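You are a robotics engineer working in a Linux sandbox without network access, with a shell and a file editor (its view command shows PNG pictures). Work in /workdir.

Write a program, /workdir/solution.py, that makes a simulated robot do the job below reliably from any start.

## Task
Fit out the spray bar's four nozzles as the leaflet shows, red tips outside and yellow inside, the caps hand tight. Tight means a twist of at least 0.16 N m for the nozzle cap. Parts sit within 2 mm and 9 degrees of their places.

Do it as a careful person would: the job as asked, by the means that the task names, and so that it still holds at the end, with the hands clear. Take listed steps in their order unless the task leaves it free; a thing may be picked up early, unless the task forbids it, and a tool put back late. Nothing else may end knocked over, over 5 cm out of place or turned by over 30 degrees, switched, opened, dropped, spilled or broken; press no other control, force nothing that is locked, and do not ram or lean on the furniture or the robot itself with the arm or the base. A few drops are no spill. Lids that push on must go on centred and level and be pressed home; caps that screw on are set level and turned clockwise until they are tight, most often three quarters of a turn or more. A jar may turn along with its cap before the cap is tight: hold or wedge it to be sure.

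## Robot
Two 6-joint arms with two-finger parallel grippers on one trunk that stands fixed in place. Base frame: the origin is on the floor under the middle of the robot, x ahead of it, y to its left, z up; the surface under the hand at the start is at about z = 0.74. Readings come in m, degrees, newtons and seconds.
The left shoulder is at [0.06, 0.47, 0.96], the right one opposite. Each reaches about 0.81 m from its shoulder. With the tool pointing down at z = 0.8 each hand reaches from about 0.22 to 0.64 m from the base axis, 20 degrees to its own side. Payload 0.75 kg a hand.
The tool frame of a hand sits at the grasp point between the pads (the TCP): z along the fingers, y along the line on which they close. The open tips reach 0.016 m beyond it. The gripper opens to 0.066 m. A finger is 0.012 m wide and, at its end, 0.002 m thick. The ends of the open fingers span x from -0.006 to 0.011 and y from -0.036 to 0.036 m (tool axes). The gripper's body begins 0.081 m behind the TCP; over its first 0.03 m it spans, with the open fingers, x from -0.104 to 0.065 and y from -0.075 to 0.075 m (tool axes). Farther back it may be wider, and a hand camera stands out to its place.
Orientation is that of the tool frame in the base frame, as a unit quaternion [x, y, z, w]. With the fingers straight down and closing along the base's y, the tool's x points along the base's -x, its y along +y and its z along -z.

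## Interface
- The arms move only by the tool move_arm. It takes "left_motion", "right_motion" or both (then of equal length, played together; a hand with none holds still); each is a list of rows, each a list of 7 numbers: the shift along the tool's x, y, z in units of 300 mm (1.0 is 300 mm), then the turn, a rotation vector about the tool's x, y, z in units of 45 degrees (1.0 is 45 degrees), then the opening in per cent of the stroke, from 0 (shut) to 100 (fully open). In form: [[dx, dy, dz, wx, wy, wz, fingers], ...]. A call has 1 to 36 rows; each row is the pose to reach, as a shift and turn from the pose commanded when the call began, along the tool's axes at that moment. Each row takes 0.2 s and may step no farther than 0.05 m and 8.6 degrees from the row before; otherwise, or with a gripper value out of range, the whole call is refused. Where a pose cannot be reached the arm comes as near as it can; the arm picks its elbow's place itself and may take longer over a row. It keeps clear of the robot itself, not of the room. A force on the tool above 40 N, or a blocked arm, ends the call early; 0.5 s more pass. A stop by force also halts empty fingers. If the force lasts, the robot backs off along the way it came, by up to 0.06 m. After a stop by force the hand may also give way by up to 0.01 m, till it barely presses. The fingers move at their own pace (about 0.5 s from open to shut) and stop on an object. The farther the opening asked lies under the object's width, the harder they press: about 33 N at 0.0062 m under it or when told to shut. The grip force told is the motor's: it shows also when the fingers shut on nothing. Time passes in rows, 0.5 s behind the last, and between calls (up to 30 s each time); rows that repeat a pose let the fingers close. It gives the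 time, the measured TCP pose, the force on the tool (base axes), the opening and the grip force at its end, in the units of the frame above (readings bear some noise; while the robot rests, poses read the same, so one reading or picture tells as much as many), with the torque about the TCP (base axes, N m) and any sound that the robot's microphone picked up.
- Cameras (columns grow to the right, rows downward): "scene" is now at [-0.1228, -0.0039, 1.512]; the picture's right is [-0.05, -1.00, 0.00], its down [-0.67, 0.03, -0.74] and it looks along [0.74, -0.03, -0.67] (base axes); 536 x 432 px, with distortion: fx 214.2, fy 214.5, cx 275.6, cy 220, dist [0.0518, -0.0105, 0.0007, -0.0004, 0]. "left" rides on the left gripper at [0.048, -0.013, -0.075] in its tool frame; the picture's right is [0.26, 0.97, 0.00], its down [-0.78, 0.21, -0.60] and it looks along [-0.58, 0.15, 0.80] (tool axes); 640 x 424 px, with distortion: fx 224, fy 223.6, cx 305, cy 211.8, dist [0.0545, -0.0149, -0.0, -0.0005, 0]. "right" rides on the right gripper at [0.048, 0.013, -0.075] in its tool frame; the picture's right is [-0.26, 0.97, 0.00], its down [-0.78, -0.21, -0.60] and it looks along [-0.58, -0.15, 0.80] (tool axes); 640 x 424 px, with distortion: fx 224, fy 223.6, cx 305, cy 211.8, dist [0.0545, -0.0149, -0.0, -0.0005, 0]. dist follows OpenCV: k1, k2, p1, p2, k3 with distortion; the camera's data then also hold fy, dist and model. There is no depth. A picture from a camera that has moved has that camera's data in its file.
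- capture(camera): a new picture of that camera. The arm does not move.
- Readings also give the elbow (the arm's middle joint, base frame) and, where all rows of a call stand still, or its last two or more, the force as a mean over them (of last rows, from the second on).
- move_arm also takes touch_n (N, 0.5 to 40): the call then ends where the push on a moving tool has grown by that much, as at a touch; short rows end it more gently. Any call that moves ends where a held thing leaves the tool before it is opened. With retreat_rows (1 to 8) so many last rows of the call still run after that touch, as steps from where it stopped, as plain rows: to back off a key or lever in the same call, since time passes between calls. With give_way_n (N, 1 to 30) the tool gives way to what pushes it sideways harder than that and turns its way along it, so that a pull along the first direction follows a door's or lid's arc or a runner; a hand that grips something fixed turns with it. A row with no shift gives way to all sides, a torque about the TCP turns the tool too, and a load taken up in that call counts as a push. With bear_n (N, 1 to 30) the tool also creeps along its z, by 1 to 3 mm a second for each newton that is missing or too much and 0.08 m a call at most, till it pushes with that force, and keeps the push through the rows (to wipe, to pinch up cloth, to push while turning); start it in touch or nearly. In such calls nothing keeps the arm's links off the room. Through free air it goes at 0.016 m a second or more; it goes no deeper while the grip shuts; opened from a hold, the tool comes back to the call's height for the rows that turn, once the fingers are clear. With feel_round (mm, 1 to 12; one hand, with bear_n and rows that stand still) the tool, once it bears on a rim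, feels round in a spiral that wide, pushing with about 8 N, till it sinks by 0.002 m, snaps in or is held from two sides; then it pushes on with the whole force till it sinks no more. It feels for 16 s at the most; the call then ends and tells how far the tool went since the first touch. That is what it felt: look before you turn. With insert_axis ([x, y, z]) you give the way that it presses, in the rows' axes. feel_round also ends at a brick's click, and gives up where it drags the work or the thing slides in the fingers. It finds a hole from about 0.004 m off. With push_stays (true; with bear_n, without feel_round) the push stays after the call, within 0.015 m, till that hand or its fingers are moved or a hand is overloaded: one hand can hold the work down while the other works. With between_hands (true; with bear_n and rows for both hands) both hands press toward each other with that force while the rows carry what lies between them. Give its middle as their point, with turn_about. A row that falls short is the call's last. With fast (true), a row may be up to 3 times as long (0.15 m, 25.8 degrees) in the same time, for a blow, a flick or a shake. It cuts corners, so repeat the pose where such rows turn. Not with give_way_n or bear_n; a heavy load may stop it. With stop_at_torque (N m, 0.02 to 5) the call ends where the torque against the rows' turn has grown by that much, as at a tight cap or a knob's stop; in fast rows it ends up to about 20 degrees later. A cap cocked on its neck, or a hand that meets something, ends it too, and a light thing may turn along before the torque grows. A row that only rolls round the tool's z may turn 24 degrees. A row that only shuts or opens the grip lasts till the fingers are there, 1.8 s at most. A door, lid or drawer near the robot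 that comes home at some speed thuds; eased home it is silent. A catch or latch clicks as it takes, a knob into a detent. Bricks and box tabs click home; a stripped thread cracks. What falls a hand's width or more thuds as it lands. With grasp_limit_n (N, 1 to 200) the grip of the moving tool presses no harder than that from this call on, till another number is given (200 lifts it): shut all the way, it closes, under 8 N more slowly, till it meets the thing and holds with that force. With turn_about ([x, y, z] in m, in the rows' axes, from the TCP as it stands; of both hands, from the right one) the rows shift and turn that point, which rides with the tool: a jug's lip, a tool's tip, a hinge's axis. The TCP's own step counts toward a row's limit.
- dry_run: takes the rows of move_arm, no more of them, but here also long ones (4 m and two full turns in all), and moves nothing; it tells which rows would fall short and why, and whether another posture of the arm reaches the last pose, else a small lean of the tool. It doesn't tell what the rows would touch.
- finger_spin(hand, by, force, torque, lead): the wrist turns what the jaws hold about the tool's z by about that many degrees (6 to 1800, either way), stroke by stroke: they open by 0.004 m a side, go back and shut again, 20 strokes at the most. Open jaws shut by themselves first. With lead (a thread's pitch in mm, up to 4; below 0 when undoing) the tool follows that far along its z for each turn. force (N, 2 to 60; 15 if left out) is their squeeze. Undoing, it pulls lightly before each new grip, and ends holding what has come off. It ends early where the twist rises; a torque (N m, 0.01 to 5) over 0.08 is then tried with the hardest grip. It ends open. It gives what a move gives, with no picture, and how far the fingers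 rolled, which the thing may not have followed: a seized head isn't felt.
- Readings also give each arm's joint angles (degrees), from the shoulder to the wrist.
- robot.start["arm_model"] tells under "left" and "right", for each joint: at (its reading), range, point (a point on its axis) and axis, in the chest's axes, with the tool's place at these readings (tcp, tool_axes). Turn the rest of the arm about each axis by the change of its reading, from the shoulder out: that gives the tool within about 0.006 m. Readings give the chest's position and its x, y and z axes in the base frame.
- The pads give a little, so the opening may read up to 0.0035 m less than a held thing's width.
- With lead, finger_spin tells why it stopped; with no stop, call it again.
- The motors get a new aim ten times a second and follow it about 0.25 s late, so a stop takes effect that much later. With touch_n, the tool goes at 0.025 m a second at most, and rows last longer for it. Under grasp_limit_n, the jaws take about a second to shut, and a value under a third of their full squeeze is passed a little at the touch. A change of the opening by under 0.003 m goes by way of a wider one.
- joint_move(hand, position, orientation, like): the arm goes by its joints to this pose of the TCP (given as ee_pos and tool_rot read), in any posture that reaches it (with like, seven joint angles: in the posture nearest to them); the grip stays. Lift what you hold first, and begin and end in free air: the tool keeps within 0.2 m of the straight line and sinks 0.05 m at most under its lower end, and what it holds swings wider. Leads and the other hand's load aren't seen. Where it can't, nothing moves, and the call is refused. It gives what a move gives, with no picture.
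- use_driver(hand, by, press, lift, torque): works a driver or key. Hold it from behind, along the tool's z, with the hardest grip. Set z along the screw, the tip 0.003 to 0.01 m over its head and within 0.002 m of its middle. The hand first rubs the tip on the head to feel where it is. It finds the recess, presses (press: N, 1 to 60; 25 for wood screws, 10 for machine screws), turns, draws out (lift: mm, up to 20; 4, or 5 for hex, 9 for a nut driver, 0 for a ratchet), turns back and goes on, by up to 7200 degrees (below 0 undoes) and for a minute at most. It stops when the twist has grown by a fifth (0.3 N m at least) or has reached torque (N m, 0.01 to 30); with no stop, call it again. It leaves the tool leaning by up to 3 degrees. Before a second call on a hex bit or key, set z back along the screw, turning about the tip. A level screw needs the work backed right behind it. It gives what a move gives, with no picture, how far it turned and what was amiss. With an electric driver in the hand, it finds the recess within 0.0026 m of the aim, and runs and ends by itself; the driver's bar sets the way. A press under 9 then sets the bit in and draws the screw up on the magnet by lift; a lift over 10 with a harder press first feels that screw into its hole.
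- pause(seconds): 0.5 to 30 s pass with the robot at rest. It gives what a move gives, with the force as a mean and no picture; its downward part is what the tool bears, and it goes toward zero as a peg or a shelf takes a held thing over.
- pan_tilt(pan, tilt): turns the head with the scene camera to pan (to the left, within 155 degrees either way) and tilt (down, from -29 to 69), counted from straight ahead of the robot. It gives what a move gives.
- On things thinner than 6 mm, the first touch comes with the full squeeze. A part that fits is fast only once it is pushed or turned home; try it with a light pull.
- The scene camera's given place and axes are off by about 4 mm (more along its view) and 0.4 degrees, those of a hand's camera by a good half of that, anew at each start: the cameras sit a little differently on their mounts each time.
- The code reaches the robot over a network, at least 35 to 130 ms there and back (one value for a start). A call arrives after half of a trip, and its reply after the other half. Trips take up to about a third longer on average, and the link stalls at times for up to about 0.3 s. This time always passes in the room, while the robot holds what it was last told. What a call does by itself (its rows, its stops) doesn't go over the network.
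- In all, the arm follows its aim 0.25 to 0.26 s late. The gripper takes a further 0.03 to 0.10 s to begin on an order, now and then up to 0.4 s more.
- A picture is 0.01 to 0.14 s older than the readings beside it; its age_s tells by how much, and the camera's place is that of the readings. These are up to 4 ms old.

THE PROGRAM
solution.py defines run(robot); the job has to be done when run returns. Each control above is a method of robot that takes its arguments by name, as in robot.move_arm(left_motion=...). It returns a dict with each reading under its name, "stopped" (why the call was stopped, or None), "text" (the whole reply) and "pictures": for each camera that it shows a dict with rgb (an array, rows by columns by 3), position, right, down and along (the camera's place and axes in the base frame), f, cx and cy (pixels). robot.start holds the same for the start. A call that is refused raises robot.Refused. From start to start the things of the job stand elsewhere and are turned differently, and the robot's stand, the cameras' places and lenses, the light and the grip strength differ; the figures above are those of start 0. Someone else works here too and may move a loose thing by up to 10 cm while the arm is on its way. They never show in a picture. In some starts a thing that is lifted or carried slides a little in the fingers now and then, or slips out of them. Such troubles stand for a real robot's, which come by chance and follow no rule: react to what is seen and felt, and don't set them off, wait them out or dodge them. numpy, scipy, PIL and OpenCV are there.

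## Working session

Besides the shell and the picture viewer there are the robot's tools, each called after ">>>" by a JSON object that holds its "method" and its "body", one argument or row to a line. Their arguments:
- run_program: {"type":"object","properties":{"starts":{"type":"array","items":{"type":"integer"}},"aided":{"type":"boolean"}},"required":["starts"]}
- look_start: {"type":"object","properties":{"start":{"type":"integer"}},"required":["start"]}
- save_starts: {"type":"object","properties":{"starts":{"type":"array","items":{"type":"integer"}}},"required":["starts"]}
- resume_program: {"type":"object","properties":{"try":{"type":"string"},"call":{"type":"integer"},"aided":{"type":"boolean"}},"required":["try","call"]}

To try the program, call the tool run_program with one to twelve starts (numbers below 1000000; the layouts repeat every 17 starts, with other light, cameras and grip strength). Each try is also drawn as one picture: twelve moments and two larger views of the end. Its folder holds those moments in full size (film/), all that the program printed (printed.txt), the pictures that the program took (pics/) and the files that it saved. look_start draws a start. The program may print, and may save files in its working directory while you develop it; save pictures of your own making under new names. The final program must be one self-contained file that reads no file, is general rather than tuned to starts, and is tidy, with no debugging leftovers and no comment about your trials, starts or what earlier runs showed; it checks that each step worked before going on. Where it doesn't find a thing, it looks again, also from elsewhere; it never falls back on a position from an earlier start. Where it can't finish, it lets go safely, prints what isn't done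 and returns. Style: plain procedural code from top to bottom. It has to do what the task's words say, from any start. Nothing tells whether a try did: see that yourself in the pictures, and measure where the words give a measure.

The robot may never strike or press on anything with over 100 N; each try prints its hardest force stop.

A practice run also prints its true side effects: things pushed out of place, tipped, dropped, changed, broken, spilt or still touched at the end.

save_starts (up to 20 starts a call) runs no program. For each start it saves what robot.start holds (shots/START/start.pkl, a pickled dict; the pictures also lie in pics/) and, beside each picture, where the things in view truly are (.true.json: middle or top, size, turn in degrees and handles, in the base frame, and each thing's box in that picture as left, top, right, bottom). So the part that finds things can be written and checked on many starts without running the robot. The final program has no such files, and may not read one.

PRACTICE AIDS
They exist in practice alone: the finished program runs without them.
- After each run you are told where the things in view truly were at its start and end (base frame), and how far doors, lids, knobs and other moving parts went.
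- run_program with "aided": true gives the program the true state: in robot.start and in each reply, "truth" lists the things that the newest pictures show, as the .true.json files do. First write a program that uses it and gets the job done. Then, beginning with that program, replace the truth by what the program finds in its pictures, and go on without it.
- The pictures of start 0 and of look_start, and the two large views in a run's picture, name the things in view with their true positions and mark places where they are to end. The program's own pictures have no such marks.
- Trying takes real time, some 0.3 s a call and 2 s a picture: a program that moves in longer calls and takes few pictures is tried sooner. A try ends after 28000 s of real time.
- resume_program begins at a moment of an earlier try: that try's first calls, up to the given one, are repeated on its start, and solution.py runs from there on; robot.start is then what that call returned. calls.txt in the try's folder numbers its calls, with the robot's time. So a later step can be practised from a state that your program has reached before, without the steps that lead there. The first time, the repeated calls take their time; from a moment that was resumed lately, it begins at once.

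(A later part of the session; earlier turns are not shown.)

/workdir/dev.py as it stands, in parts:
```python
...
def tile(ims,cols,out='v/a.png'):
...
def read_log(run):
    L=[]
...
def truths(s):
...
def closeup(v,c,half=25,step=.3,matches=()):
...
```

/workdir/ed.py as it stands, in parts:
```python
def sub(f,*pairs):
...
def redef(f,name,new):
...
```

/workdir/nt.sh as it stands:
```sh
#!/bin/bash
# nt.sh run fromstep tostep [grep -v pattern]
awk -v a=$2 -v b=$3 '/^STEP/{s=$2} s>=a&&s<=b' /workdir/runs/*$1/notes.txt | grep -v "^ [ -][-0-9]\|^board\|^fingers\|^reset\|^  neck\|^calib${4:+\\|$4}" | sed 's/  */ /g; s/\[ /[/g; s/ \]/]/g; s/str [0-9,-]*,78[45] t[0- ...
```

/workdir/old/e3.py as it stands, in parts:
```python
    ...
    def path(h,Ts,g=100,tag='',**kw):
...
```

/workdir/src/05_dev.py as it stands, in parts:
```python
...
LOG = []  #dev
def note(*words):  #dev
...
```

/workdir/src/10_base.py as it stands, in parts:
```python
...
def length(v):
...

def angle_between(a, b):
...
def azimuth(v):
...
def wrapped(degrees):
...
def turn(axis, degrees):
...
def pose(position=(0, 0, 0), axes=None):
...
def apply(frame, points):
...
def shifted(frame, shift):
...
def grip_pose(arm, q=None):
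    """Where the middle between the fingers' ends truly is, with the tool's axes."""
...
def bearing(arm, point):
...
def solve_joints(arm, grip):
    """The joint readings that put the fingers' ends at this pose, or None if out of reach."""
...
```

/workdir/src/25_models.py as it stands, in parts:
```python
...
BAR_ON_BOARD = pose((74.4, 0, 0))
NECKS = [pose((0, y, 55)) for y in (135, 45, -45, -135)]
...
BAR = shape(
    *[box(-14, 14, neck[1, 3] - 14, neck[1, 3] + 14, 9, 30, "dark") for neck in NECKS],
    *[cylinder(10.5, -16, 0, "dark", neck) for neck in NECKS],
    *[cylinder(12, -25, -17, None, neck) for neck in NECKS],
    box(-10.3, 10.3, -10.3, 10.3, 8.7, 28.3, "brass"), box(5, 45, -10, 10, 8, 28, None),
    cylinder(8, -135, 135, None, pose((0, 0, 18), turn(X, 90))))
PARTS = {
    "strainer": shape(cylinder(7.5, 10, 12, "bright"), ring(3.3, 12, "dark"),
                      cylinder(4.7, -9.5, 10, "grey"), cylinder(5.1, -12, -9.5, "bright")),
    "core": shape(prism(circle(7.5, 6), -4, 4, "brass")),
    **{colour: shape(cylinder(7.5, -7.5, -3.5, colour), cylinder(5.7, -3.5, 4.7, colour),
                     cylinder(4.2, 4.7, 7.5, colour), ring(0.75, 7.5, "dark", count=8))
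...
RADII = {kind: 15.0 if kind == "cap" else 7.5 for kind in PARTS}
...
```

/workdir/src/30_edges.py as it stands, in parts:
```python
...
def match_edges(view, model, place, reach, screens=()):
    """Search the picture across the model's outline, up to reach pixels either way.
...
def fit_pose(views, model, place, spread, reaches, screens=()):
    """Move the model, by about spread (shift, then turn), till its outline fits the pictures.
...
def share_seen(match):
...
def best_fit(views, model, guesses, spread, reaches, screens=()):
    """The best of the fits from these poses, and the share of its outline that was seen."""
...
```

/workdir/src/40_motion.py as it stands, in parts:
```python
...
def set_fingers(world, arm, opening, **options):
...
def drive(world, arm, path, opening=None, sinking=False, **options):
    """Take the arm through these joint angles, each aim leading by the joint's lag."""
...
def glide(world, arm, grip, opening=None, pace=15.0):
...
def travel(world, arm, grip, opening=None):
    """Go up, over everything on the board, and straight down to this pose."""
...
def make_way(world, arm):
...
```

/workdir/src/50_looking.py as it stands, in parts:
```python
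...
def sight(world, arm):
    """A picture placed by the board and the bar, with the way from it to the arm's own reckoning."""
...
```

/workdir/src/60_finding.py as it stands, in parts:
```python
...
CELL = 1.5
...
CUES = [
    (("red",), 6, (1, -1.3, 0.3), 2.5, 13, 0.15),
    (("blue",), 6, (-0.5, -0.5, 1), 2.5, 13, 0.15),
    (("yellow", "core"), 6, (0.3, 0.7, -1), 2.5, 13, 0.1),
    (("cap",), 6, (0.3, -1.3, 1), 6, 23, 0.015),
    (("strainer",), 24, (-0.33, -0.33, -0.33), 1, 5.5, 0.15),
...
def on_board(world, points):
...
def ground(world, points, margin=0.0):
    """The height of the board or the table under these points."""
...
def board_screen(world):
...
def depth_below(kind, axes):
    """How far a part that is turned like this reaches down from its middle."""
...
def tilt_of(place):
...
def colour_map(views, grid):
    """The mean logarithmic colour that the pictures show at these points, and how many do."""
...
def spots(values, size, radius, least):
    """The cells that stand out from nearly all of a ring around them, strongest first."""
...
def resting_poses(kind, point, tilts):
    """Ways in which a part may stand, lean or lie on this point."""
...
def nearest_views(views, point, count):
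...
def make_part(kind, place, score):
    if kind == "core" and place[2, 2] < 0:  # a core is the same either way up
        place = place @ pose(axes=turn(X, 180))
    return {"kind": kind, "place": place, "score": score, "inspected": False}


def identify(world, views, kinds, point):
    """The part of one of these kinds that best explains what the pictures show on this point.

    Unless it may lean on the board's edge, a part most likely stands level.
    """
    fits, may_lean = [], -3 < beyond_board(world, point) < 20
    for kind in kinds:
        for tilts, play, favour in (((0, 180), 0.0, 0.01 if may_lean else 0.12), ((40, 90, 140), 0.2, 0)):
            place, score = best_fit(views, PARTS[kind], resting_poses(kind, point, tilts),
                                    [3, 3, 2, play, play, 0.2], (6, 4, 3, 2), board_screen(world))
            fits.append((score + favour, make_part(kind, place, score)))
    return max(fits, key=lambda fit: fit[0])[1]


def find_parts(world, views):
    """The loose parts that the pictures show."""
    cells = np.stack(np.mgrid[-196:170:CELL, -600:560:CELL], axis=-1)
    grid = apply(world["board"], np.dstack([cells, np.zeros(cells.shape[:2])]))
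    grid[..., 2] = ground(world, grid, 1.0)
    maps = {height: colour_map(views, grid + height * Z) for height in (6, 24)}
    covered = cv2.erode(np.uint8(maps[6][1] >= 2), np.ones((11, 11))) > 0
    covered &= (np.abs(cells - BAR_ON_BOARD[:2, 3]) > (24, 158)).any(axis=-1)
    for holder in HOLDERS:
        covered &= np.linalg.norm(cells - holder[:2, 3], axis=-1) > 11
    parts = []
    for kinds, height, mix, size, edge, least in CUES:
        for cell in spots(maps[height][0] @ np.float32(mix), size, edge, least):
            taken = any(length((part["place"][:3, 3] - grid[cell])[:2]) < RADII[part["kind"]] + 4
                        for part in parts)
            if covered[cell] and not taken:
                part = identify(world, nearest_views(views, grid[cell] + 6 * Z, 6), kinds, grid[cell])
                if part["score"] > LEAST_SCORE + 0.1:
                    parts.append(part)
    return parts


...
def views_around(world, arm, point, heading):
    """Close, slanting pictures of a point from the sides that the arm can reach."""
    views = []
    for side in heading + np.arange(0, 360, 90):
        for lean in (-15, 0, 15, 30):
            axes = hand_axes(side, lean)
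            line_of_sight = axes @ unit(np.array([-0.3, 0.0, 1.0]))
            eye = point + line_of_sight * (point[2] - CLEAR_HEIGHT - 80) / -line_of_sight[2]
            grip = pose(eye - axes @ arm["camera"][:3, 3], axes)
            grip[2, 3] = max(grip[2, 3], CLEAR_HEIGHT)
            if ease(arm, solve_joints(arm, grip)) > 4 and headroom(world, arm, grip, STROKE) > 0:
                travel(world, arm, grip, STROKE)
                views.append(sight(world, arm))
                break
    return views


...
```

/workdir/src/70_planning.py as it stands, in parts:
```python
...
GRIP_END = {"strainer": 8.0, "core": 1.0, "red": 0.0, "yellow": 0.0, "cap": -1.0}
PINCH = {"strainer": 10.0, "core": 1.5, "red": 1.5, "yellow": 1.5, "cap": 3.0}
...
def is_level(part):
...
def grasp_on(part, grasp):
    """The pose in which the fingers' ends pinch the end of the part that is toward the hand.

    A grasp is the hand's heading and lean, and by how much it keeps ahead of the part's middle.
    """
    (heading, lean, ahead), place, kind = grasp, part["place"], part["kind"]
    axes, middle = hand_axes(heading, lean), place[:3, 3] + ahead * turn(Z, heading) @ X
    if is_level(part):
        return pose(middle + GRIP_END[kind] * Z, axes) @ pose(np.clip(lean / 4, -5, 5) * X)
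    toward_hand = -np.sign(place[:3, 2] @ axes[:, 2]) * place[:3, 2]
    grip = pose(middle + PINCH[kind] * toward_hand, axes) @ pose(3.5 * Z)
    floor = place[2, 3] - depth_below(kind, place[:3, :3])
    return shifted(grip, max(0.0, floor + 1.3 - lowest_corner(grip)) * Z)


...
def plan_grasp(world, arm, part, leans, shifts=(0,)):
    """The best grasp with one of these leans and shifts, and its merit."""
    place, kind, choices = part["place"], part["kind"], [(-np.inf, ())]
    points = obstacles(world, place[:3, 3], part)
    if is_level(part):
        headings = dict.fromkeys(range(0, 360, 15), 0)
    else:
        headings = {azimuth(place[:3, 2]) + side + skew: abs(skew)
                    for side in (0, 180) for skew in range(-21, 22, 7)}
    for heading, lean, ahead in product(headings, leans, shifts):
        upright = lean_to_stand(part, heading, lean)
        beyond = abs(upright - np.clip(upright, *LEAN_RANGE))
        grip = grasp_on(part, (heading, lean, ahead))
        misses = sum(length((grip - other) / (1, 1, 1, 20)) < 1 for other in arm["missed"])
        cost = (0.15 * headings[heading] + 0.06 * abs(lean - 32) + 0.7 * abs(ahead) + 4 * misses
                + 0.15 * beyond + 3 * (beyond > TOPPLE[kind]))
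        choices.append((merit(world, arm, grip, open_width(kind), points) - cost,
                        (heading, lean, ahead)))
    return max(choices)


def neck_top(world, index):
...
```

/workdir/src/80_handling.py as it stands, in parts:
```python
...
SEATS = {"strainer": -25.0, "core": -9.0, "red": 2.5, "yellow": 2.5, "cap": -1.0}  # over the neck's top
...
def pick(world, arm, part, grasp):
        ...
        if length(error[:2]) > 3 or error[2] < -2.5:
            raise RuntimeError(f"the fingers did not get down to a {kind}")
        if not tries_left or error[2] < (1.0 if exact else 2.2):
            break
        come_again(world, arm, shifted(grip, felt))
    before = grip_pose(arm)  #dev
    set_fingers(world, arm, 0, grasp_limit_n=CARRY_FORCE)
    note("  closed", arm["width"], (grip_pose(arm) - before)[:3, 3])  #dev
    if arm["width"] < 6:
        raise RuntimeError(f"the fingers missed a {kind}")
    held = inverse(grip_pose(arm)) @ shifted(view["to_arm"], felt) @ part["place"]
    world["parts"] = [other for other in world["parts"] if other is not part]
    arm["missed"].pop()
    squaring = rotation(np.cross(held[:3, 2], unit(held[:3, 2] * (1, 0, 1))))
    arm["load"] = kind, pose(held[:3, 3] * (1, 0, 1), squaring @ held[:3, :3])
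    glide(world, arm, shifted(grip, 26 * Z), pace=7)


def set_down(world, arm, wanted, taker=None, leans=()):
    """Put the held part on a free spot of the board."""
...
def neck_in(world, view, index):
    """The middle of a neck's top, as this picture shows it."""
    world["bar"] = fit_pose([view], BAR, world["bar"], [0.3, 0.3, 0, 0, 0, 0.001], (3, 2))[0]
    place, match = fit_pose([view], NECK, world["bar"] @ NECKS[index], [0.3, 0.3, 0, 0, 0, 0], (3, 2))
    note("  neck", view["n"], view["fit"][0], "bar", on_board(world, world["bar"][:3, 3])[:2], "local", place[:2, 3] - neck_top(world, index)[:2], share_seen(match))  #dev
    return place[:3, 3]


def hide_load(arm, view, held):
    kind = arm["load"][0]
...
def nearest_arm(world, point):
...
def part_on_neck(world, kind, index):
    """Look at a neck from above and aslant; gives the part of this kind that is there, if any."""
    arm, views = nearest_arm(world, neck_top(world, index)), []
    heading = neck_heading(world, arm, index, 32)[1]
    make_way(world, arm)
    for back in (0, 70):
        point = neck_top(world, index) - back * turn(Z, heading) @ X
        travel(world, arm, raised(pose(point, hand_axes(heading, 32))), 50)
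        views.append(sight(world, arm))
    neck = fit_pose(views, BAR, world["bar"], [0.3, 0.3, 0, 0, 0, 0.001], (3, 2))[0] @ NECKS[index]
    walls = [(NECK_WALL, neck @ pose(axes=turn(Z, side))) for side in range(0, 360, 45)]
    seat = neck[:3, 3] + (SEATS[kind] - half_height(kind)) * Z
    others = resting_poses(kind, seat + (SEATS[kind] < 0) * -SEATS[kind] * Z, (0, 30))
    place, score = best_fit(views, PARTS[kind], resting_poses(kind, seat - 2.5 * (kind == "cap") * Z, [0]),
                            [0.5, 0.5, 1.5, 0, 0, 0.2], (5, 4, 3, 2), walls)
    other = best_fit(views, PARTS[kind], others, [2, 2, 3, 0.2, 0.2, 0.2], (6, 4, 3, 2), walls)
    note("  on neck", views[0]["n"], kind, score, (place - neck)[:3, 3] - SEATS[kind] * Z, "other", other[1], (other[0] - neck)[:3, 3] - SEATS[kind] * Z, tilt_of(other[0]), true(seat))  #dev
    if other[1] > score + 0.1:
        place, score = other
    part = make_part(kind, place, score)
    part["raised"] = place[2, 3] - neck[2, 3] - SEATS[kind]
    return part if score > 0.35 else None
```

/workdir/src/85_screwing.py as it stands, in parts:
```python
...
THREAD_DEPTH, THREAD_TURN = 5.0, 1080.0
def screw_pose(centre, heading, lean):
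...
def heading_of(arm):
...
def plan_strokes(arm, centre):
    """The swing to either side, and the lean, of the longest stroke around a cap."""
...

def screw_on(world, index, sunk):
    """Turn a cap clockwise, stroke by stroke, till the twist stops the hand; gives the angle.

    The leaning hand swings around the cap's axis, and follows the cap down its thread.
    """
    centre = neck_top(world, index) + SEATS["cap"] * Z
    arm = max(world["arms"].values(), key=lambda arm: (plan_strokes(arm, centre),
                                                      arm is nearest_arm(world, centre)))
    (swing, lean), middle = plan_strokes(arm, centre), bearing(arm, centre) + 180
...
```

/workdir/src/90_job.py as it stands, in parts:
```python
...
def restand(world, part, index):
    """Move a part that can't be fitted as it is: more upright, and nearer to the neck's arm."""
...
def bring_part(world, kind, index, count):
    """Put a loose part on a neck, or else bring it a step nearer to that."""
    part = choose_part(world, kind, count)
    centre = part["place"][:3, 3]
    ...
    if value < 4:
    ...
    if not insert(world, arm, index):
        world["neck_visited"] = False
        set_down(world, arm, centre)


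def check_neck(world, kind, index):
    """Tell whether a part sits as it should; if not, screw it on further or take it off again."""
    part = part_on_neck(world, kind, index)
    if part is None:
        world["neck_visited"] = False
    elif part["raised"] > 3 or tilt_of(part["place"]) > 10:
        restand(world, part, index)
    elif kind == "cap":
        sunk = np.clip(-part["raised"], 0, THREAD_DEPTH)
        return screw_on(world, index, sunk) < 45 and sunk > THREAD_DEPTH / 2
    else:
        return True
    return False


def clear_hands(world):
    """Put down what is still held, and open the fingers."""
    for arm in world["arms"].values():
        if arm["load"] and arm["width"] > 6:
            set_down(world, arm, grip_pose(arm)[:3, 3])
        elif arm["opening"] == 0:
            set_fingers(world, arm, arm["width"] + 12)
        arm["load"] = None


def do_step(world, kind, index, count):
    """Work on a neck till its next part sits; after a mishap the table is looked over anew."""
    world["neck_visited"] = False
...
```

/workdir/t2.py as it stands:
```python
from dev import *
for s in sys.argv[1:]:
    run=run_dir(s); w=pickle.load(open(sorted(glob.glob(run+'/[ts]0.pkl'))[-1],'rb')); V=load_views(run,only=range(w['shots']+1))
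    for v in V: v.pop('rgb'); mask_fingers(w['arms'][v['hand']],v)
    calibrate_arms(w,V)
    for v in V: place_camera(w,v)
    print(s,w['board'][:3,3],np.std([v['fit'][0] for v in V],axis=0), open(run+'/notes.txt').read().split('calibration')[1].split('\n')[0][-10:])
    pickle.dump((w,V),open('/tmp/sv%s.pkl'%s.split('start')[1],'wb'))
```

```bash
cd /workdir && ./nt.sh 028_start49 4 15 "refit\|stroke\|   top\|^parts\|touch\|direct" | cut -c1-125 | head -64
```

```text
STEP 4 core 0 call 193 time 355.7
 pick left core [345 32 0] err [-0.0 -0.7 -0.8] 1 T:cor 378,67,758 t0
 closed 13.9 [-0.1 -1.1 -0.1]
HINDRANCE stopped in row 25 (left hand): the held thing left the tool
TROUBLE the robot reports: stopped in row 25 (left hand): the held thing left the tool
call 276
 on neck 98 core 0.3 [0.9 0.2 -4.0] other 0.2 [1.4 -0.6 16.6] 29.0 T:
 inspect core [100, 101, 102, 103] 0.7 [299.0 35.1 748.5] tilt 88.6 -179.9 T:cor 300,34,747 t90
 pick left core [-180. -15. 3.] err [-0.3 -0.2 0.0] 5 T:cor 300,34,747 t90
 closed 13.9 [-0.3 0.2 -0.3]
 in hand 106 0.7 [-1.1 0.0 0.9] turn -11.6 T:cor 374,109,773 t35
 set down [371.0 111.6 758.] tilt 46.0 gap -0.6 [0.6 0.4 -0.2]
 pick left core [270 32 0] err [0.0 0.5 -0.8] 3 T:cor 370,110,758 t0
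 closed 13.9 [-0.1 1.1 -0.6]
 in hand 109 0.6 [1.0 -0.2 1.2] turn 1.6 T:cor 528,97,824 t14
 in hand 110 0.6 [0.7 -0.2 1.5] turn -0.0 T:cor 528,95,817 t14
 down core 0 [1.0 0.8 -2.9] left 2.3 111 T:cor 530,95,809 t28
 down core 1.0 [1.4 1.0 -4.1] left 1.2 112 T:cor 530,94,809 t27
 open 113 T:cor 530,95,809 t28
 on neck 114 core 0.6 [-0.1 -0.8 5.7] other 0.8 [-0.0 -0.4 8.4] 32.9 T:cor 530,95,809 t26
 pick left core [125. -15. 0.] err [-0.7 0.1 0.3] 2 T:cor 530,95,809 t26
 closed 21.4 [-0.4 -0.1 -2.0]
HINDRANCE stopped in row 7 (left hand): the held thing left the tool
TROUBLE the robot reports: stopped in row 7 (left hand): the held thing left the tool
 in hand 118 0.0 [0. 0. 0.] turn 0.0 T:
 set down [384.5 82.5 758.] tilt 0.7 gap 3.4 [0.8 -0.5 0.4]
call 425
 on neck 149 core 0.0 [0.1 0.3 -1.7] other 0.1 [-1.3 2.7 10.8] 26.0 T:cor 530,105,810 t2
 pick left core [345 32 0] err [0.2 -0.2 -0.0] 2 T:cor 402,-18,758 t0
 closed 13.9 [0.7 -0.8 0.5]
 in hand 153 0.6 [0.8 -0.0 0.5] turn -0.8 T:cor 530,105,810 t2;cor 530,94,830 t8
 in hand 154 0.6 [1.2 -0.0 -0.1] turn -1.5 T:cor 530,105,810 t2;cor 530,94,822 t9
 down core 0 [5.6 -2.0 -1.6] left 3.7 155 T:cor 530,106,810 t2;cor 530,89,814 t60
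 down core 1.0 [5.7 -1.4 -2.6] left 2.7 156 T:cor 530,106,810 t2;cor 531,88,813 t61
 down core 1.8 [5.3 -1.3 -2.7] left 2.6 157 T:cor 530,107,810 t2;cor 531,89,813 t62
 open 158 T:cor 531,107,810 t2
 on neck 159 core 0.1 [0.3 -0.0 0.2] other 0.1 [0.1 -6.2 5.1] 8.5 T:cor 530,108,810 t2
 pick left core [315 37 0] err [-0. -0.0 -1.] 3 T:cor 482,-86,758 t0
 closed 13.9 [-0.0 0.2 -0.5]
 in hand 163 0.6 [0.0 0.1 0.0] turn 2.1 T:cor 531,97,830 t8;cor 530,108,810 t2
 in hand 164 0.7 [0.5 0.1 -0.8] turn 4.5 T:cor 531,95,822 t4
 down core 0 [6.6 -1.3 5.6] left 10.9 165 T:cor 536,92,821 t30
 down core 1.0 [6.2 -1.3 5.3] left 10.6 166 T:cor 536,92,820 t32;cor 533,107,810 t3
 down core 1.8 [7.4 -1.0 5.1] left 10.4 167 T:cor 537,92,821 t36;cor 534,107,811 t5
 in hand 168 0.4 [0.6 0.2 -0.3] turn 2.7 T:cor 530,94,835 t38;cor 531,107,810 t2
 in hand 169 0.4 [0.6 0.1 -1.0] turn -4.4 T:cor 530,96,826 t38;cor 531,107,810 t2
 down core 0 [3.7 -2.5 -0.9] left 4.3 170 T:cor 530,89,815 t55;cor 531,107,810 t2
 down core 1.0 [4.3 -0.9 -2.1] left 3.0 171 T:cor 531,90,813 t56;cor 531,108,810 t2
 down core 1.8 [3.9 -0.3 -2.4] left 2.8 172 T:cor 532,90,813 t56;cor 531,108,810 t2
 in hand 173 0.4 [-0.8 -0.2 0.5] turn -3.9 T:cor 531,96,836 t50;cor 530,108,810 t2
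 in hand 174 0.4 [-0.7 -0.2 0.5] turn -4.0 T:cor 529,95,824 t50;cor 530,108,810 t2
 down core 0 [4.0 -1.0 -0.9] left 4.3 175 T:cor 531,90,815 t55;cor 530,108,810 t2
 down core 1.0 [4.7 0.3 -1.4] left 3.8 176 T:cor 533,90,815 t56;cor 531,108,810 t2
 down core 1.8 [3.5 -0.5 -1.8] left 3.4 177 T:cor 531,90,814 t56;cor 530,108,810 t2
 in hand 178 0.5 [0.7 0.0 -0.3] turn 0.6 T:cor 400,-53,771 t58
 set down [399.0 -53.6 758.] tilt 3.3 gap -0.1 [0.6 0.5 -0.9]
 pick left core [330 32 0] err [-0.0 0.8 -0.7] 1 T:cor 397,-47,758 t0
 closed 13.9 [0.5 0.6 -1.1]
HINDRANCE stopped in row 4 (left hand): the held thing left the tool
TROUBLE the robot reports: stopped in row 4 (left hand): the held thing left the tool
call 616
 pick left core [345 32 0] err [0.0 0.9 -0.6] 2 T:cor 393,-50,758 t0
 closed 13.9 [-0.1 0.2 -0.5]
 in hand 213 0.6 [1.2 -0.0 0.5] turn -0.7 T:cor 531,95,830 t8;cor 530,108,810 t2
```

```bash
cd /workdir && ls runs/*028_start39; ./nt.sh 028_start39 7 15 "refit\|stroke\|   top\|^parts\|touch\|direct\|in hand" | cut -c1-125 | head -48
```

```text
calls.txt
film
film.png
log.pkl
notes.txt
pics
printed.txt
s0.pkl
s1.pkl
s10.pkl
s2.pkl
s3.pkl
s4.pkl
s5.pkl
s6.pkl
s7.pkl
s8.pkl
s9.pkl
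solution.py
t0.pkl
t10.pkl
t5.pkl
STEP 7 core 3 call 531 time 1206.8
 pick right core [345 32 0] err [0.9 -0.1 0.5] 2 T:cor 544,-199,758 t0
 closed 13.8 [1.5 -0.0 1.1]
 down core 0 [0.0 0.0 -3.5] left 1.8 199 T:cor 581,-124,808 t8
 down core 1.0 [1.1 -1.4 -3.1] left 2.2 200 T:cor 583,-125,808 t11
 down core 1.8 [2.2 -2.5 -3.0] left 2.3 201 T:cor 584,-125,808 t13
 open 202 T:cor 580,-124,800 t0
 on neck 203 core 0.7 [0.2 0.8 1.2] other 0.6 [0.3 0.1 10.5] 14.8 T:cor 580,-124,800 t0
STEP 8 red 0 call 563 time 1283.2
 pick left red [345 32 0] err [-0.0 0.4 -0.7] 2 T:red 464,31,761 t0
 closed 9.9 [-1.6 0.3 -2.1]
 down red 0 [-0.1 0.2 -4.1] left 0.8 209 T:red 581,145,812 t9
 open 210 T:red 579,146,811 t0
 on neck 211 red 0.7 [-0.1 0.1 0.9] other 0.8 [-1.3 0.8 3.9] 16.2 T:red 579,146,811 t0
STEP 9 yellow 1 call 592 time 1329.8
 pick right yellow [345 30 0] err [0. -0.6 -0.3] 3 T:yel 542,-302,761 t0
 closed 9.9 [-0.3 -0.5 -0.5]
 set down [410.0 -34.7 761.5] tilt 5.2 gap -0.5 [1.6 2.0 0.8]
 pick left yellow [345 32 0] err [0.2 0.2 -0.1] 2 T:yel 410,-36,761 t0
 closed 9.9 [-0.1 0.6 -1.6]
 down yellow 0 [2.0 0.4 0.3] left 5.3 220 T:yel 582,54,816 t8
 down yellow 1.0 [0.6 -0.1 -4.2] left 0.7 221 T:yel 581,55,812 t7
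 open 222 T:yel 581,55,811 t0
 on neck 223 yellow 0.8 [0.1 -0.2 1.8] other 0.8 [-0.7 0.3 3.7] 13.6 T:yel 580,55,811 t0
STEP 10 yellow 2 call 639 time 1445.8
 inspect yellow [225, 226, 227, 228] 0.9 [418.5 -307.2 763.7] tilt 0.0 121.6 T:yel 415,-308,761 t0
 pick right yellow [345 37 0] err [0.2 0.6 -0.5] 1 T:yel 415,-308,761 t0
 closed 9.9 [0.4 3.1 -0.4]
 down yellow 0 [0.7 -0.4 -4.0] left 0.9 233 T:cor 582,-34,800 t6;yel 582,-34,812 t9
 open 234 T:cor 580,-34,800 t0;yel 580,-35,811 t0
 on neck 235 yellow 0.6 [-0.5 -0.2 1.0] other 0.7 [-0.9 -2.1 4.4] 16.1 T:cor 580,-34,800 t0;yel 580,-35,811 t0
 pick right yellow [45 30 3] err [0.8 0.5 0.0] 1 T:cor 580,-34,800 t0;yel 580,-35,811 t0
 closed 9.9 [0.3 0.5 0.5]
 set down [414.7 -107.8 761.5] tilt 5.4 gap -0.7 [-1.4 -1.1 -2.8]
 on neck 240 yellow 0.4 [-0.5 -0.7 -3.0] other 0.7 [-1.1 0.0 -9.2] 10.9 T:cor 580,-34,800 t0
 pick right yellow [60 30 0] err [0.4 1.1 1.6] 2 T:cor 580,-34,800 t0;
 closed 21.3 [1.3 0.0 -0.6]
HINDRANCE stopped in row 6 (right hand): the held thing left the tool
TROUBLE the robot reports: stopped in row 6 (right hand): the held thing left the tool
 0.1 -0. 0. -18.4 -0.7 0.5] 0.6 0.56
call 769
 on neck 272 yellow 0.0 [0.2 -0.2 -0.4] other 0.1 [-0.3 0.0 -0.8] 55.1 T:
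TROUBLE a yellow is not where it was
```

```bash
cd /workdir && cat > t23.py <<'E'
from dev import *
# things that jump while the hands are far away
for run in sorted(glob.glob('runs/*_start*')):
    if not os.path.exists(run+'/log.pkl'): continue
    try: L=read_log(run)
    except Exception: continue
    B=[(e['reply'].get('time'),t['centre']) for e in L if isinstance(e,dict) and 'reply' in e for t in e['reply'].get('truth',[]) if t['name']=='spray bar']
    if B:
        P=np.array([b[1] for b in B])*1000; d=np.linalg.norm(P-P[0],axis=1)
        if d.max()>3: print(run,'bar moved',d.max().round(),'at',B[np.argmax(d>3)][0],P[-1]-P[0])
E
python3 t23.py
```

```text
(no output)
```

```bash
cd /workdir && python3 -c "
from dev import *
print({t['name']:(t.get('centre'),t.get('size')) for t in truths(0)})"; sed -i "s/t\['name'\]=='spray bar'/'spray bar' in t['name'] and 'board' not in t['name'] and 'leaf' not in t['name'] and t['size'][2]>.03/" t23.py; python3 t23.py | tail -20
```

```text
{'nozzle strainer': ([0.285, 0.319, 0.752], [0.015, 0.015, 0.024]), 'swirl core': ([0.289, 0.234, 0.744], [0.015, 0.015, 0.008]), 'red spray tip': ([0.49, 0.13, 0.761], [0.015, 0.015, 0.015]), 'yellow spray tip': ([0.325, -0.128, 0.761], [0.015, 0.015, 0.015]), 'nozzle cap': ([0.356, -0.239, 0.749], [0.031, 0.031, 0.018]), 'blue spray tip': ([0.44, -0.134, 0.761], [0.015, 0.015, 0.015])}
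runs/028_start39 bar moved 13.0 at 1554.8 [  5. -11.   6.]
runs/028_start49 bar moved 20.0 at 672.8 [ 0. 19.  6.]
```

```bash
cd /workdir && cat ed.py; cat > p1.py <<'E'
from ed import *
sub('src/80_handling.py',
('''    if arm["width"] < 6:
        raise RuntimeError(f"the fingers missed a {kind}")
''','''    if not 6 < arm["width"] < 2 * RADII[kind] + 2.5:
        raise RuntimeError(f"the fingers missed a {kind}")
'''),
('''    return place[:3, 3]


def hide_load''','''    if share_seen(match_edges(view, BAR, world["bar"], 2)) < 0.25:
        raise RuntimeError("the bar is not where it was")
    return place[:3, 3]


def hide_load'''),
('''"local", place[:2, 3] - neck_top(world, index)[:2], share_seen(match))''','''"local", place[:2, 3] - neck_top(world, index)[:2], share_seen(match), share_seen(match_edges(view, BAR, world["bar"], 2)))'''),
('''        views.append(sight(world, arm))
    neck = fit_pose(views, BAR, world["bar"], [0.3, 0.3, 0, 0, 0, 0.001], (3, 2))[0] @ NECKS[index]
''','''        views.append({**sight(world, arm), "play": 1.2})
    neck = world["bar"] @ NECKS[index]
'''),
('''    if other[1] > score + 0.1:
        place, score = other
    part = make_part(kind, place, score)
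    part["raised"] = place[2, 3] - neck[2, 3] - SEATS[kind]
    return part if score > 0.35 else None
''','''    seated = other[1] < score + 0.12
    part = make_part(kind, *((place, score) if seated else other))
    part.update(seated=seated, floor=neck[2, 3], sunk=neck[2, 3] + SEATS[kind] - part["place"][2, 3])
    return part if part["score"] > (0.5 if seated else 0.57) and (seated or part["sunk"] < 0) else None
'''))
sub('src/60_finding.py',('''"score": score, "inspected": False}''','''"score": score, "inspected": False, "floor": 0.0}'''))
sub('src/70_planning.py',('''        return pose(middle + GRIP_END[kind] * Z, axes) @ pose(np.clip(lean / 4, -5, 5) * X)
    toward_hand = -np.sign(place[:3, 2] @ axes[:, 2]) * place[:3, 2]
    grip = pose(middle + PINCH[kind] * toward_hand, axes) @ pose(3.5 * Z)
    floor = place[2, 3] - depth_below(kind, place[:3, :3])
''','''        grip = pose(middle + GRIP_END[kind] * Z, axes) @ pose(np.clip(lean / 4, -5, 5) * X)
    else:
        toward_hand = -np.sign(place[:3, 2] @ axes[:, 2]) * place[:3, 2]
        grip = pose(middle + PINCH[kind] * toward_hand, axes) @ pose(3.5 * Z)
    floor = max(part["floor"], place[2, 3] - depth_below(kind, place[:3, :3]))
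'''))
E
python3 p1.py; ./nt.sh 028_start39 5 5 "stroke\|   top\|^parts\|touch\|in hand\|down\|open" | cut -c1-125 | head -40
```

```text
def sub(f,*pairs):
    s=open(f).read()
    for a,b in pairs:
        assert s.count(a)==1,(f,a,s.count(a)); s=s.replace(a,b)
    open(f,'w').write(s)
def redef(f,name,new):
    import re
    s=open(f).read(); a=s.index('def '+name+'('); m=re.search(r'\n\n\n(?=\S|$)',s[a:]); b=a+m.end() if m else len(s)
    open(f,'w').write(s[:a]+(new.strip('\n')+'\n\n\n' if new.strip() else '')+s[b:])
STEP 5 core 1 call 201 time 411.5
 inspect core [69, 70, 71, 72] 0.7 [347.4 89.5 747.0] tilt 38.9 143.4 T:cor 347,90,747 t38
 direct -inf
 indirect -7.66
 refit 73 0.6 [-0.0 -0.5 -0.0]
 refit 74 0.7 [-0.0 0.1 -0.0]
 pick left core [344. 22. -3.] err [-1.9 2.0 -7.7] 5 T:cor 347,90,747 t38
 0.2 -0.1 0. -18.4 -0.3 0.6] 0.7 0.6
call 284
 inspect core [103, 104, 105, 106] 0.7 [347.2 89.7 747.4] tilt 38.6 148.9 T:cor 347,89,747 t37
 direct -inf
 indirect -0.86
 refit 107 0.6 [0.7 -0.4 -0.0]
 refit 108 0.5 [-0.1 0.1 0.0]
 pick left core [170. -28. 3.] err [-1.0 1.6 -5.5] 5 T:cor 347,89,747 t37
 0.2 -0.1 0. -18.6 -0.7 0.6] 0.7 0.6
call 365
 inspect core [137, 138, 139, 140] 0.7 [346.8 89.1 747.5] tilt 38.2 141.1 T:cor 347,89,747 t36
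 direct -inf
 indirect -15.31
 refit 141 0.6 [0.5 0.0 0.1]
 refit 142 0.4 [0.0 -0.4 -0.0]
 pick left core [162. -45. 3.] err [1.6 2.7 -2.8] 5 T:cor 347,89,747 t36
 0.2 -0.2 0. -18.5 -0. 0.6] 0.7 0.6
call 446
 inspect core [171, 172, 173, 174] 0.7 [346.9 89.8 746.8] tilt 32.6 175.5 T:cor 347,89,747 t35
 direct -inf
 indirect 5.12
 refit 175 0.7 [0.1 0.2 0.0]
 refit 176 0.5 [-0.1 0.2 0.0]
 pick right core [363. 33. -3.] err [-0.2 1.1 0.4] 2 T:cor 347,89,747 t35
 closed 14.8 [-0.9 0.7 -0.1]
 direct 12.0
 refit 178 0.8 [-0.0 -0.3 -0.]
 refit 179 0.9 [0.0 0.3 0.]
 pick left core [345 32 0] err [0.5 -0.6 0.8] 2 T:cor 411,-33,758 t0
 closed 13.8 [-0.5 1.1 -1.9]
 on neck 184 core 0.6 [0.3 0.1 -0.2] other 0.5 [0.0 0.1 8.7] 1.9 T:cor 580,55,800 t0
```

```bash
cd /workdir && cat > p1.py <<'E'
from ed import *
sub('src/70_planning.py',('''    if is_level(part):
        headings = dict.fromkeys(range(0, 360, 15), 0)
    else:
        headings = {azimuth(place[:3, 2]) + side + skew: abs(skew)
                    for side in (0, 180) for skew in range(-21, 22, 7)}
    for heading, lean, ahead in product(headings, leans, shifts):
''','''    headings = range(0, 360, 15) if is_level(part) else azimuth(place[:3, 2]) + np.r_[0:360:7.5]
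    for heading, lean, ahead in product(headings, leans, shifts):
        skew = abs(90 - angle_between(turn(Z, heading) @ Y, place[:3, 2]))
        if skew > 24:
            continue
'''),('0.15 * headings[heading]','0.15 * skew'))
redef('src/85_screwing.py','screw_on','''
def stroke(world, arm, centre, middle, swing, lean):
    """Swing back, grip the cap and turn it clockwise; tells whether the twist stopped the hand."""
    centre = centre - THREAD_DEPTH * min(world["turned"] / THREAD_TURN, 1) * Z
    back = [(side, 3) for side in np.arange(wrapped(heading_of(arm) - middle), swing + 6, 6)]
    back += [(swing + side, side / 2) for side in (6, 4, 2, 0)]
    forth = [(side, 0) for side in np.arange(swing - 5, -swing - 1, -5)]
    back, forth = ([solve_joints(arm, screw_pose(centre + lift * Z, middle + side, lean))
                    for side, lift in way] for way in (back, forth))
    drive(world, arm, back)
    set_fingers(world, arm, 0, grasp_limit_n=25 if world["stops"] == 0 else 200)
    if abs(arm["width"] - 2 * RADII["cap"]) > 5:
        raise RuntimeError("the fingers missed a cap")
    first = heading_of(arm)
    e0 = (grip_pose(arm) - screw_pose(centre, first, lean))[:3, 3]  #dev
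    stopped = drive(world, arm, forth, stop_at_torque=0.25)
    world["turned"] += wrapped(first - heading_of(arm))
    reply = LOG[-1]["reply"]; note("   stroke", arm["hand"], swing, lean, round(world["turned"]), e0, (grip_pose(arm) - screw_pose(centre, heading_of(arm), lean))[:3, 3], arm["width"], reply[arm["hand"] + "_ft_torque"][2], reply[arm["hand"] + "_wrist_force"], reply[arm["hand"] + "_grasp_force"])  #dev
    set_fingers(world, arm, 46)
    return stopped


def screw_on(world, index):
    """Turn a cap, stroke by stroke, till the twist stops the hand; gives the angle.

    The leaning hand swings around the cap's axis, and follows the cap down its thread.
    """
    top, before = neck_top(world, index), world["turned"]
    arm = max(world["arms"].values(),
              key=lambda arm: (plan_strokes(arm, top), arm is nearest_arm(world, top)))
    (swing, lean), middle = plan_strokes(arm, top), bearing(arm, top) + 180
    make_way(world, arm)
    travel(world, arm, screw_pose(top + 21 * Z, middle + swing + 6, lean), 50)
    view = sight(world, arm)
    centre = apply(view["to_arm"], neck_in(world, view, index)) + SEATS["cap"] * Z
    glide(world, arm, screw_pose(centre + 3 * Z, middle + swing + 6, lean), 46, pace=5)
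    while world["turned"] < before + 1.3 * THREAD_TURN:
        if stroke(world, arm, centre, middle, swing, lean):
            world["stops"] += 1
            break
    glide(world, arm, shifted(grip_pose(arm), 22 * Z), pace=5)
    return world["turned"] - before
''')
E
python3 p1.py; grep -h -B1 -A1 "torque grew" runs/028_start4[02]/notes.txt | grep stroke | sed 's/  */ /g' | cut -c1-140 | head -24
```

```text
 stroke left 60 -25 1074 [-0.15 -0.1 0.8 ] [1.6 1.37 0.39] 29.7 0.36 [-8.4, 5.1, 2.9] 22.3
 stroke left 60 -25 1100 [-0.25 -0.59 0.66] [-1.9 0.33 1.09] 29.4 -0.17 [-5.2, 4.7, -0.6] 21.6
 stroke left 60 -25 3 [-1.23 -1.15 0.73] [-1.15 -0.35 2.52] 29.7 -0.35 [-4.9, 5.4, 0.5] 33.3
 stroke left 45 -38 1074 [-1.8 -0.82 -1.04] [ 0.65 0.71 -1.45] 30.0 0.09 [-6.3, 3.5, 1.2] 23.1
 stroke left 45 -38 1138 [-1.86 -0.19 -0.8 ] [ 0.49 -0.08 -1.37] 29.4 -0.27 [2.6, -0.9, 3.7] 20.3
 stroke left 45 -38 37 [-1.64 0.57 -1.31] [-1.29 1.33 -1.9 ] 29.7 -0.17 [-2.1, 2.7, -0.9] 32.9
 stroke right 60 -25 1075 [ 1.09 -2.12 -0.88] [-1.02 1.5 -1.05] 29.4 0.22 [-6.9, -7.8, 2.0] 21.0
 stroke right 60 -25 1090 [ 0.45 -1.58 -1.44] [-0.8 -2.56 -0.96] 29.4 -0.25 [-5.2, -2.5, 0.2] 22.5
 stroke right 60 -25 4 [ 0.16 -1.77 -1.07] [-0.47 -0.47 0.84] 29.7 -0.37 [-5.0, -2.8, -0.2] 32.5
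 stroke right 60 -25 1080 [-1.14 -0.21 0.04] [ 0.71 -1.58 -0.5 ] 29.4 0.31 [-6.4, -5.1, 0.8] 21.7
 stroke right 60 -25 1090 [-1.21 -0.07 -0.1 ] [-1.84 0.08 0.56] 29.4 -0.16 [-2.6, -0.3, -0.5] 22.4
 stroke right 60 -25 9 [ 0.14 -0.26 0.46] [-0.93 0.05 1.02] 29.1 -0.3 [-3.6, 0.2, -0.4] 33.1
 stroke left 60 -25 1077 [-0.84 -0.68 -1.34] [ 0.16 0.59 -2.28] 29.8 0.07 [-6.8, 3.2, -0.1] 21.0
 stroke left 60 -25 1173 [-0.96 -0.77 -1.18] [ 0.78 0.41 -1.8 ] 29.4 -0.22 [3.5, -1.8, 4.8] 21.1
 stroke left 60 -25 8 [-0.9 -0.84 -0.39] [-3.06 -0.95 1.45] 29.6 -0.11 [-3.8, 4.9, -0.4] 20.9
 stroke left 45 -38 1077 [-0.63 0.56 -1.34] [ 0.82 1.1 -1.63] 29.6 0.12 [-8.2, 4.3, 0.9] 20.7
 stroke left 45 -38 1102 [-1.12 0.64 -1.42] [-1.45 1.13 -1.45] 29.4 -0.13 [-1.1, 3.3, 0.1] 21.2
 stroke left 45 -38 58 [-2.16 0.35 -0.94] [ 1.64 0.41 -1.83] 29.6 -0.07 [3.6, -2.1, 3.6] 21.2
 stroke left 45 -38 177 [-1.13 0.55 -2.21] [ 1.8 4.07 -2.46] 29.6 0.39 [-9.0, 7.0, 1.4] 20.9
 stroke left 45 -38 233 [-1.37 1.05 -2.4 ] [ 1.21 1.33 -3.39] 29.6 -0.11 [2.5, -2.5, 4.1] 20.6
 stroke left 45 -38 26 [-1.61 0.41 -1.54] [-1.93 1.82 -1.21] 29.6 -0.02 [-3.8, 3.6, 0.9] 20.5
 stroke right 60 -25 1076 [-0. -2.49 -1.58] [-1.42 0.16 -2.35] 29.2 0.04 [-6.4, -6.0, -0.2] 20.6
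 stroke right 60 -25 1081 [-0.28 -2.91 -0.73] [-0.21 -3. 0.75] 29.6 -0.33 [-5.2, -2.2, -1.6] 21.0
 stroke right 60 -25 8 [ 0.26 0.34 -0.04] [-0.75 -0.53 0.83] 29.6 -0.14 [-6.0, -2.2, 1.0] 21.2
```

```bash
cd /workdir && cat > p1.py <<'E'
from ed import *
f='src/90_job.py'
sub(f,('''        world["neck_visited"] = False
        set_down(world, arm, centre)''','''        set_down(world, arm, centre)'''),
('''    world["neck_visited"] = False
    for _ in range(16):''','''    world.update(neck_visited=False, turned=0.0, stops=0)
    for _ in range(16):'''))
redef(f,'check_neck','''
def check_neck(world, kind, index):
    """Tell whether a part sits as it should; if not, take it off again or screw it on further."""
    part = part_on_neck(world, kind, index)
    if part is None or not part["seated"]:
        world.update(neck_visited=part is not None, turned=0.0, stops=0)
        if part is not None:
            restand(world, part, index)
        return False
    if kind != "cap":
        return True
    progress = (part["sunk"] / THREAD_DEPTH + min(world["turned"] / THREAD_TURN, 1)) / 2
    seems_tight = world["stops"] > 0 and progress > 0.6
    return screw_on(world, index) < 130 and seems_tight
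''')
redef(f,'clear_hands','''
def clear_hands(world):
    """Put down what is still held, and open the fingers."""
    for arm in world["arms"].values():
        if arm["load"]:
            set_fingers(world, arm, 0)
        if arm["load"] and arm["width"] > 6:
            set_down(world, arm, grip_pose(arm)[:3, 3])
        elif arm["opening"] == 0:
            set_fingers(world, arm, arm["width"] + 12)
        arm["load"] = None
''')
E
python3 p1.py; cat t13.py; python3 t2.py 028_start38 | tail -2; grep "^parts\|TROUBLE" runs/028_start38/notes.txt | sed 's/\(red\|blu\|yel\|cor\|cap\) [0-9.]* t[0-9]* //g'; python3 t13.py 38 | tail -30
```

```text
from dev import *
for s in map(int,sys.argv[1:]):
    w,V=pickle.load(open(f'/tmp/sv{s}.pkl','rb')); T=truths(s)
    parts=find_parts(w,V)
    out=[]
    for p in parts:
        c=p['place'][:3,3]; kind=p['kind']
        d,k=min((length(np.array(t['centre'][:2])*1000-c[:2]),k) for k,t in enumerate(T))
        pt=np.r_[c[:2],ground(w,c)]; vs=nearest_views(V,pt+6*Z,6)
        lv=[]
        for flip in (0,180):
            ax=turn(X,flip); g=[pose(pt+depth_below(kind,ax)*Z,turn(Z,y)@ax) for y in ((0,20,40) if kind=='core' else (0,))]
            lv.append(best_fit(vs,PARTS[kind],g,[3,3,1,0,0,.2],(6,4,3,2),board_screen(w))[1])
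        edge=(np.abs(on_board(w,c)[:2])-BOARD_HALF).max()
        if tilt_of(p['place'])>6 or d>14 or T[k]['tilt']>5 or abs(lv[0]-lv[1])<.06 and kind!='core':
            print(s,kind,'free %.2f t%d z%.1f'%(p['score'],tilt_of(p['place']),c[2]),'level %.2f %.2f'%tuple(lv),'edge %.0f'%edge,'T',(T[k]['name'][-5:],T[k]['tilt']) if d<14 else None)
    print(s,{k:sorted([round(p['score'],2) for p in parts if p['kind']==k]) for k in PARTS})
calibration [-0.   1.8  0.6  0.1  0.1  0.  -0.7 -0.2  0.1  1.9  0.5  0.6  0.2 -0.  -0.2  0.  -0.  -0.   0.1 -1.7  0.8 -0.1  0.  -0.  -0.9 -0.3  0.2  3.3  0.  -2.5  0.2  0.2 -0.3  0.1  0.  -0.  -0.1 -0.6 -0. ] 0.76 0.63
028_start38 [453.71  61.6  754.  ] [0.14 0.15 0.15 0.03 0.03 0.04]  0.76 0.63
parts str 0.70 t0 str 0.68 t0 str 0.72 t0
TROUBLE no loose strainer was found
parts cap 0.44 t84
TROUBLE no loose strainer was found
parts cap 0.44 t96
TROUBLE no loose strainer was found
parts cap 0.67 t0
TROUBLE no loose strainer was found
parts cap 0.44 t84
TROUBLE no loose strainer was found
38 red free 0.72 t0 z749.3 level 0.72 0.66 edge 60 T None
38 blue free 0.76 t0 z762.7 level 0.76 0.66 edge -76 T None
38 blue free 0.78 t0 z762.5 level 0.78 0.74 edge -135 T ('y tip', 0)
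38 yellow free 0.79 t0 z762.7 level 0.79 0.73 edge -116 T ('y tip', 0)
38 cap free 0.45 t92 z755.2 level 0.31 0.29 edge 152 T None
38 cap free 0.44 t85 z753.5 level 0.30 0.29 edge 174 T None
38 cap free 0.52 t89 z756.2 level 0.24 0.24 edge 20 T ('e cap', 90)
38 cap free 0.45 t85 z753.6 level 0.23 0.24 edge 163 T None
38 {'strainer': [np.float64(0.68), np.float64(0.7), np.float64(0.72)], 'core': [np.float64(0.72), np.float64(0.77), np.float64(0.78), np.float64(0.79)], 'red': [np.float64(0.72), np.float64(0.77)], 'yellow': [np.float64(0.76), np.float64(0.79)], 'blue': [np.float64(0.76), np.float64(0.78)], 'cap': [np.float64(0.44), np.float64(0.45), np.float64(0.45), np.float64(0.52), np.float64(0.67), np.float64(0.68), np.float64(0.7)]}
```

```bash
cd /workdir && cat > t24.py <<'E'
from dev import *
s=int(sys.argv[1]); kind=sys.argv[2]; w,V=pickle.load(open(f'/tmp/sv{s}.pkl','rb'))
c=np.array(eval(sys.argv[3]),float); pt=np.r_[c,ground(w,np.r_[c,0])]
print([t for t in truths(s) if length(np.array(t['centre'][:2])*1000-c)<30])
vs=nearest_views(V,pt+6*Z,6); p=identify(w,vs,[kind],pt); print(p['score'],p['place'][:3,3],tilt_of(p['place']))
g=np.stack([*np.mgrid[-60:60:CELL,-60:60:CELL],np.zeros((80,80))],-1)+pt; g[...,2]=ground(w,g,1.)
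ims=[np.clip(closeup(v,pt+6*Z,30,30/110,[match_edges(v,PARTS[kind],p['place'],2,board_screen(w))])*1.3,0,255).astype(np.uint8) for v in vs]
for kinds,h,mix,size,edge,least in CUES:
    if kind in kinds:
        m,n=colour_map(V,g+h*Z); val=m@np.float32(mix); print(h,n[40,40],[[(np.array(q)-40)*CELL for q in spots(val,size,edge,least*f) if length(np.array(q)-40)<12] for f in(1,.7,.4)])
        ims+=[cv2.resize(np.clip(np.exp(m)[...,::-1],0,255).astype(np.uint8),(220,220)),cv2.resize(cv2.cvtColor(np.clip(128+300*(val-np.median(val)),0,255).astype(np.uint8),cv2.COLOR_GRAY2BGR),(220,220))]
tile(ims,6)
E
python3 t24.py 38 strainer 272,227
```

```text
[{'name': 'nozzle strainer', 'centre': [0.272, 0.227, 0.746], 'size': [0.015, 0.015, 0.024], 'yaw': 84.0, 'tilt': 83, 'foot_top_z': [0.736, 0.757]}]
0.5363183907143979 [269.08 227.9  745.72] 86.78666502316084
24 9 [[], [], []]
6 11 [[array([-10.5,  -1.5])], [array([-10.5,  -1.5])], [array([-10.5,  -1.5])]]
```

View /workdir/v/a.png

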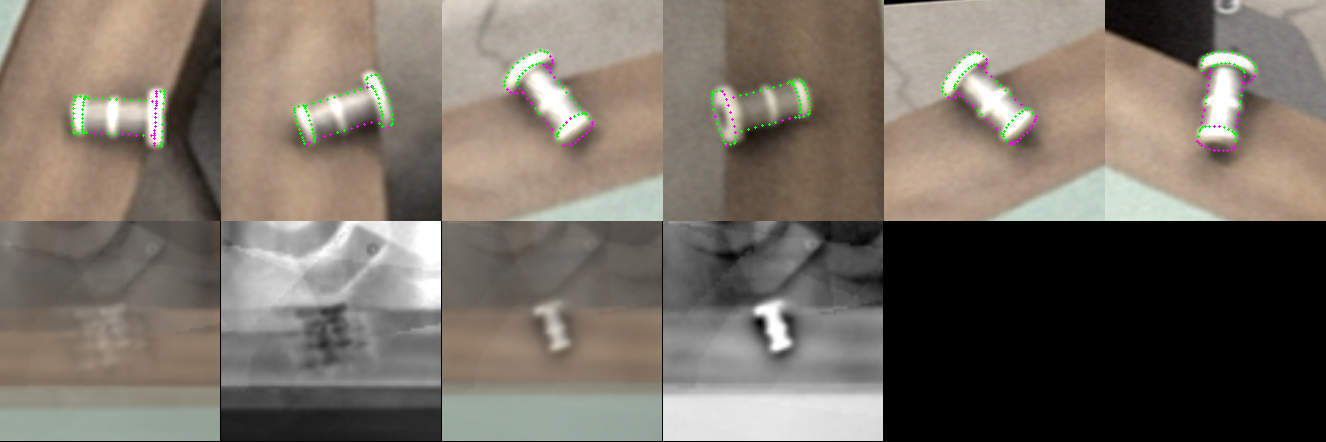

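```bash
cd /workdir && cat > p1.py <<'E'
from ed import *
f='src/60_finding.py'
sub(f,('np.mgrid[-196:170:CELL','np.mgrid[-205:170:CELL'),
('''            place, score = best_fit(views, PARTS[kind], resting_poses(kind, point, tilts),
                                    [3, 3, 2, play, play, 0.2], (6, 4, 3, 2), board_screen(world))
''','''            ends = (-8, 0, 8) if play and kind == "strainer" else (0,)
            guesses = [guess @ pose(end * Z) for guess in resting_poses(kind, point, tilts)
                       for end in ends if not end or abs(guess[2, 2]) < 0.1]
            place, score = best_fit(views, PARTS[kind], guesses, [3, 3, 2, play, play, 0.2],
                                    (6, 4, 3, 2), board_screen(world))
'''),
('''    covered &= (np.abs(cells - BAR_ON_BOARD[:2, 3]) > (24, 158)).any(axis=-1)
''','''    for x, y, halves in ((0, 0, (10, 150)), (22, 0, (36, 15)), *[(*n[:2, 3], (18, 18)) for n in NECKS]):
        covered &= (np.abs(cells - BAR_ON_BOARD[:2, 3] - (x, y)) > halves).any(axis=-1)
'''))
E
python3 p1.py; cat > t13.py <<'E'
from dev import *
from multiprocessing import Pool
def ev(s):
    w,V=pickle.load(open(f'/tmp/sv{s}.pkl','rb')); t=time.process_time(); parts=find_parts(w,V)
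    return '%d %.0fs '%(s,time.process_time()-t)+' | '.join(k[:3]+' '+' '.join('%d%s'%(100*p['score'],'/%d'%tilt_of(p['place'])*(tilt_of(p['place'])>5)+'*'*bool(abs(on_board(w,p['place'][:3,3])[0]-74)<25 and abs(on_board(w,p['place'][:3,3])[1])<160)) for p in sorted(parts,key=lambda p:-p['score']) if p['kind']==k) for k in PARTS)
print('\n'.join(Pool(2).map(ev,map(int,sys.argv[1:]))))
E
time python3 t13.py 0 1 3 4 11 12 21 27 32 38
```

```text
0 80s str 78 75 71 69 62/11 | cor 81 81 79/86 74 | red 85 80 | yel 82 75 | blu 83 80 | cap 68 67 66 66 44/90 43/96
1 66s str 77 75 72 72 | cor 84 83 79 54 46/61 | red 80 79 44/151 | yel 78 50/180 | blu 83 77 | cap 74 71 70 59/38
3 68s str 76 72 71 71 48/150 | cor 82 80 77 74 | red 80 77 | yel 85 84 | blu 80 77 | cap 72 70 70/180 68
4 56s str 71 70 66 52/86 | cor 80 78 76 75 | red 76 72 | yel 80 74 | blu 78 77 | cap 67 64 62 51/89 45/94 45/84
11 98s str 72 70 69 66 | cor 81 81 74 72 | red 81 80 | yel 85 73 | blu 81 79 46 | cap 74 70 65 58 52/89 49/96
12 94s str 74 71 71 70 | cor 82 82 79 75 | red 79 68 | yel 85 83 | blu 79 77 | cap 75 75 74 66
21 80s str 74 71 69 54/85 | cor 83 83 83 78 | red 76 73 | yel 84 83 | blu 77 73 | cap 71 70 66 52/89 47/98 44/87
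27 59s str 67 67 64/86 50/80 | cor 81 78 75 69 | red 81 65 | yel 82 80 | blu 77 77 | cap 71 69 69/41 67 43/124
32 112s str 70 69 64 58 44/135 | cor 85 82 77 76/87 | red 76 69 43/135 | yel 83 81 | blu 85 84 | cap 76/36 70/180 70 62
38 56s str 71 70 68 51/80 | cor 79 77 76 72 | red 76 72 | yel 78 76 | blu 77 76 | cap 69 67 67 51/89 44/92 44/85 43/85
real	7m37.077s
user	12m47.470s
sys	0m1.346s
```

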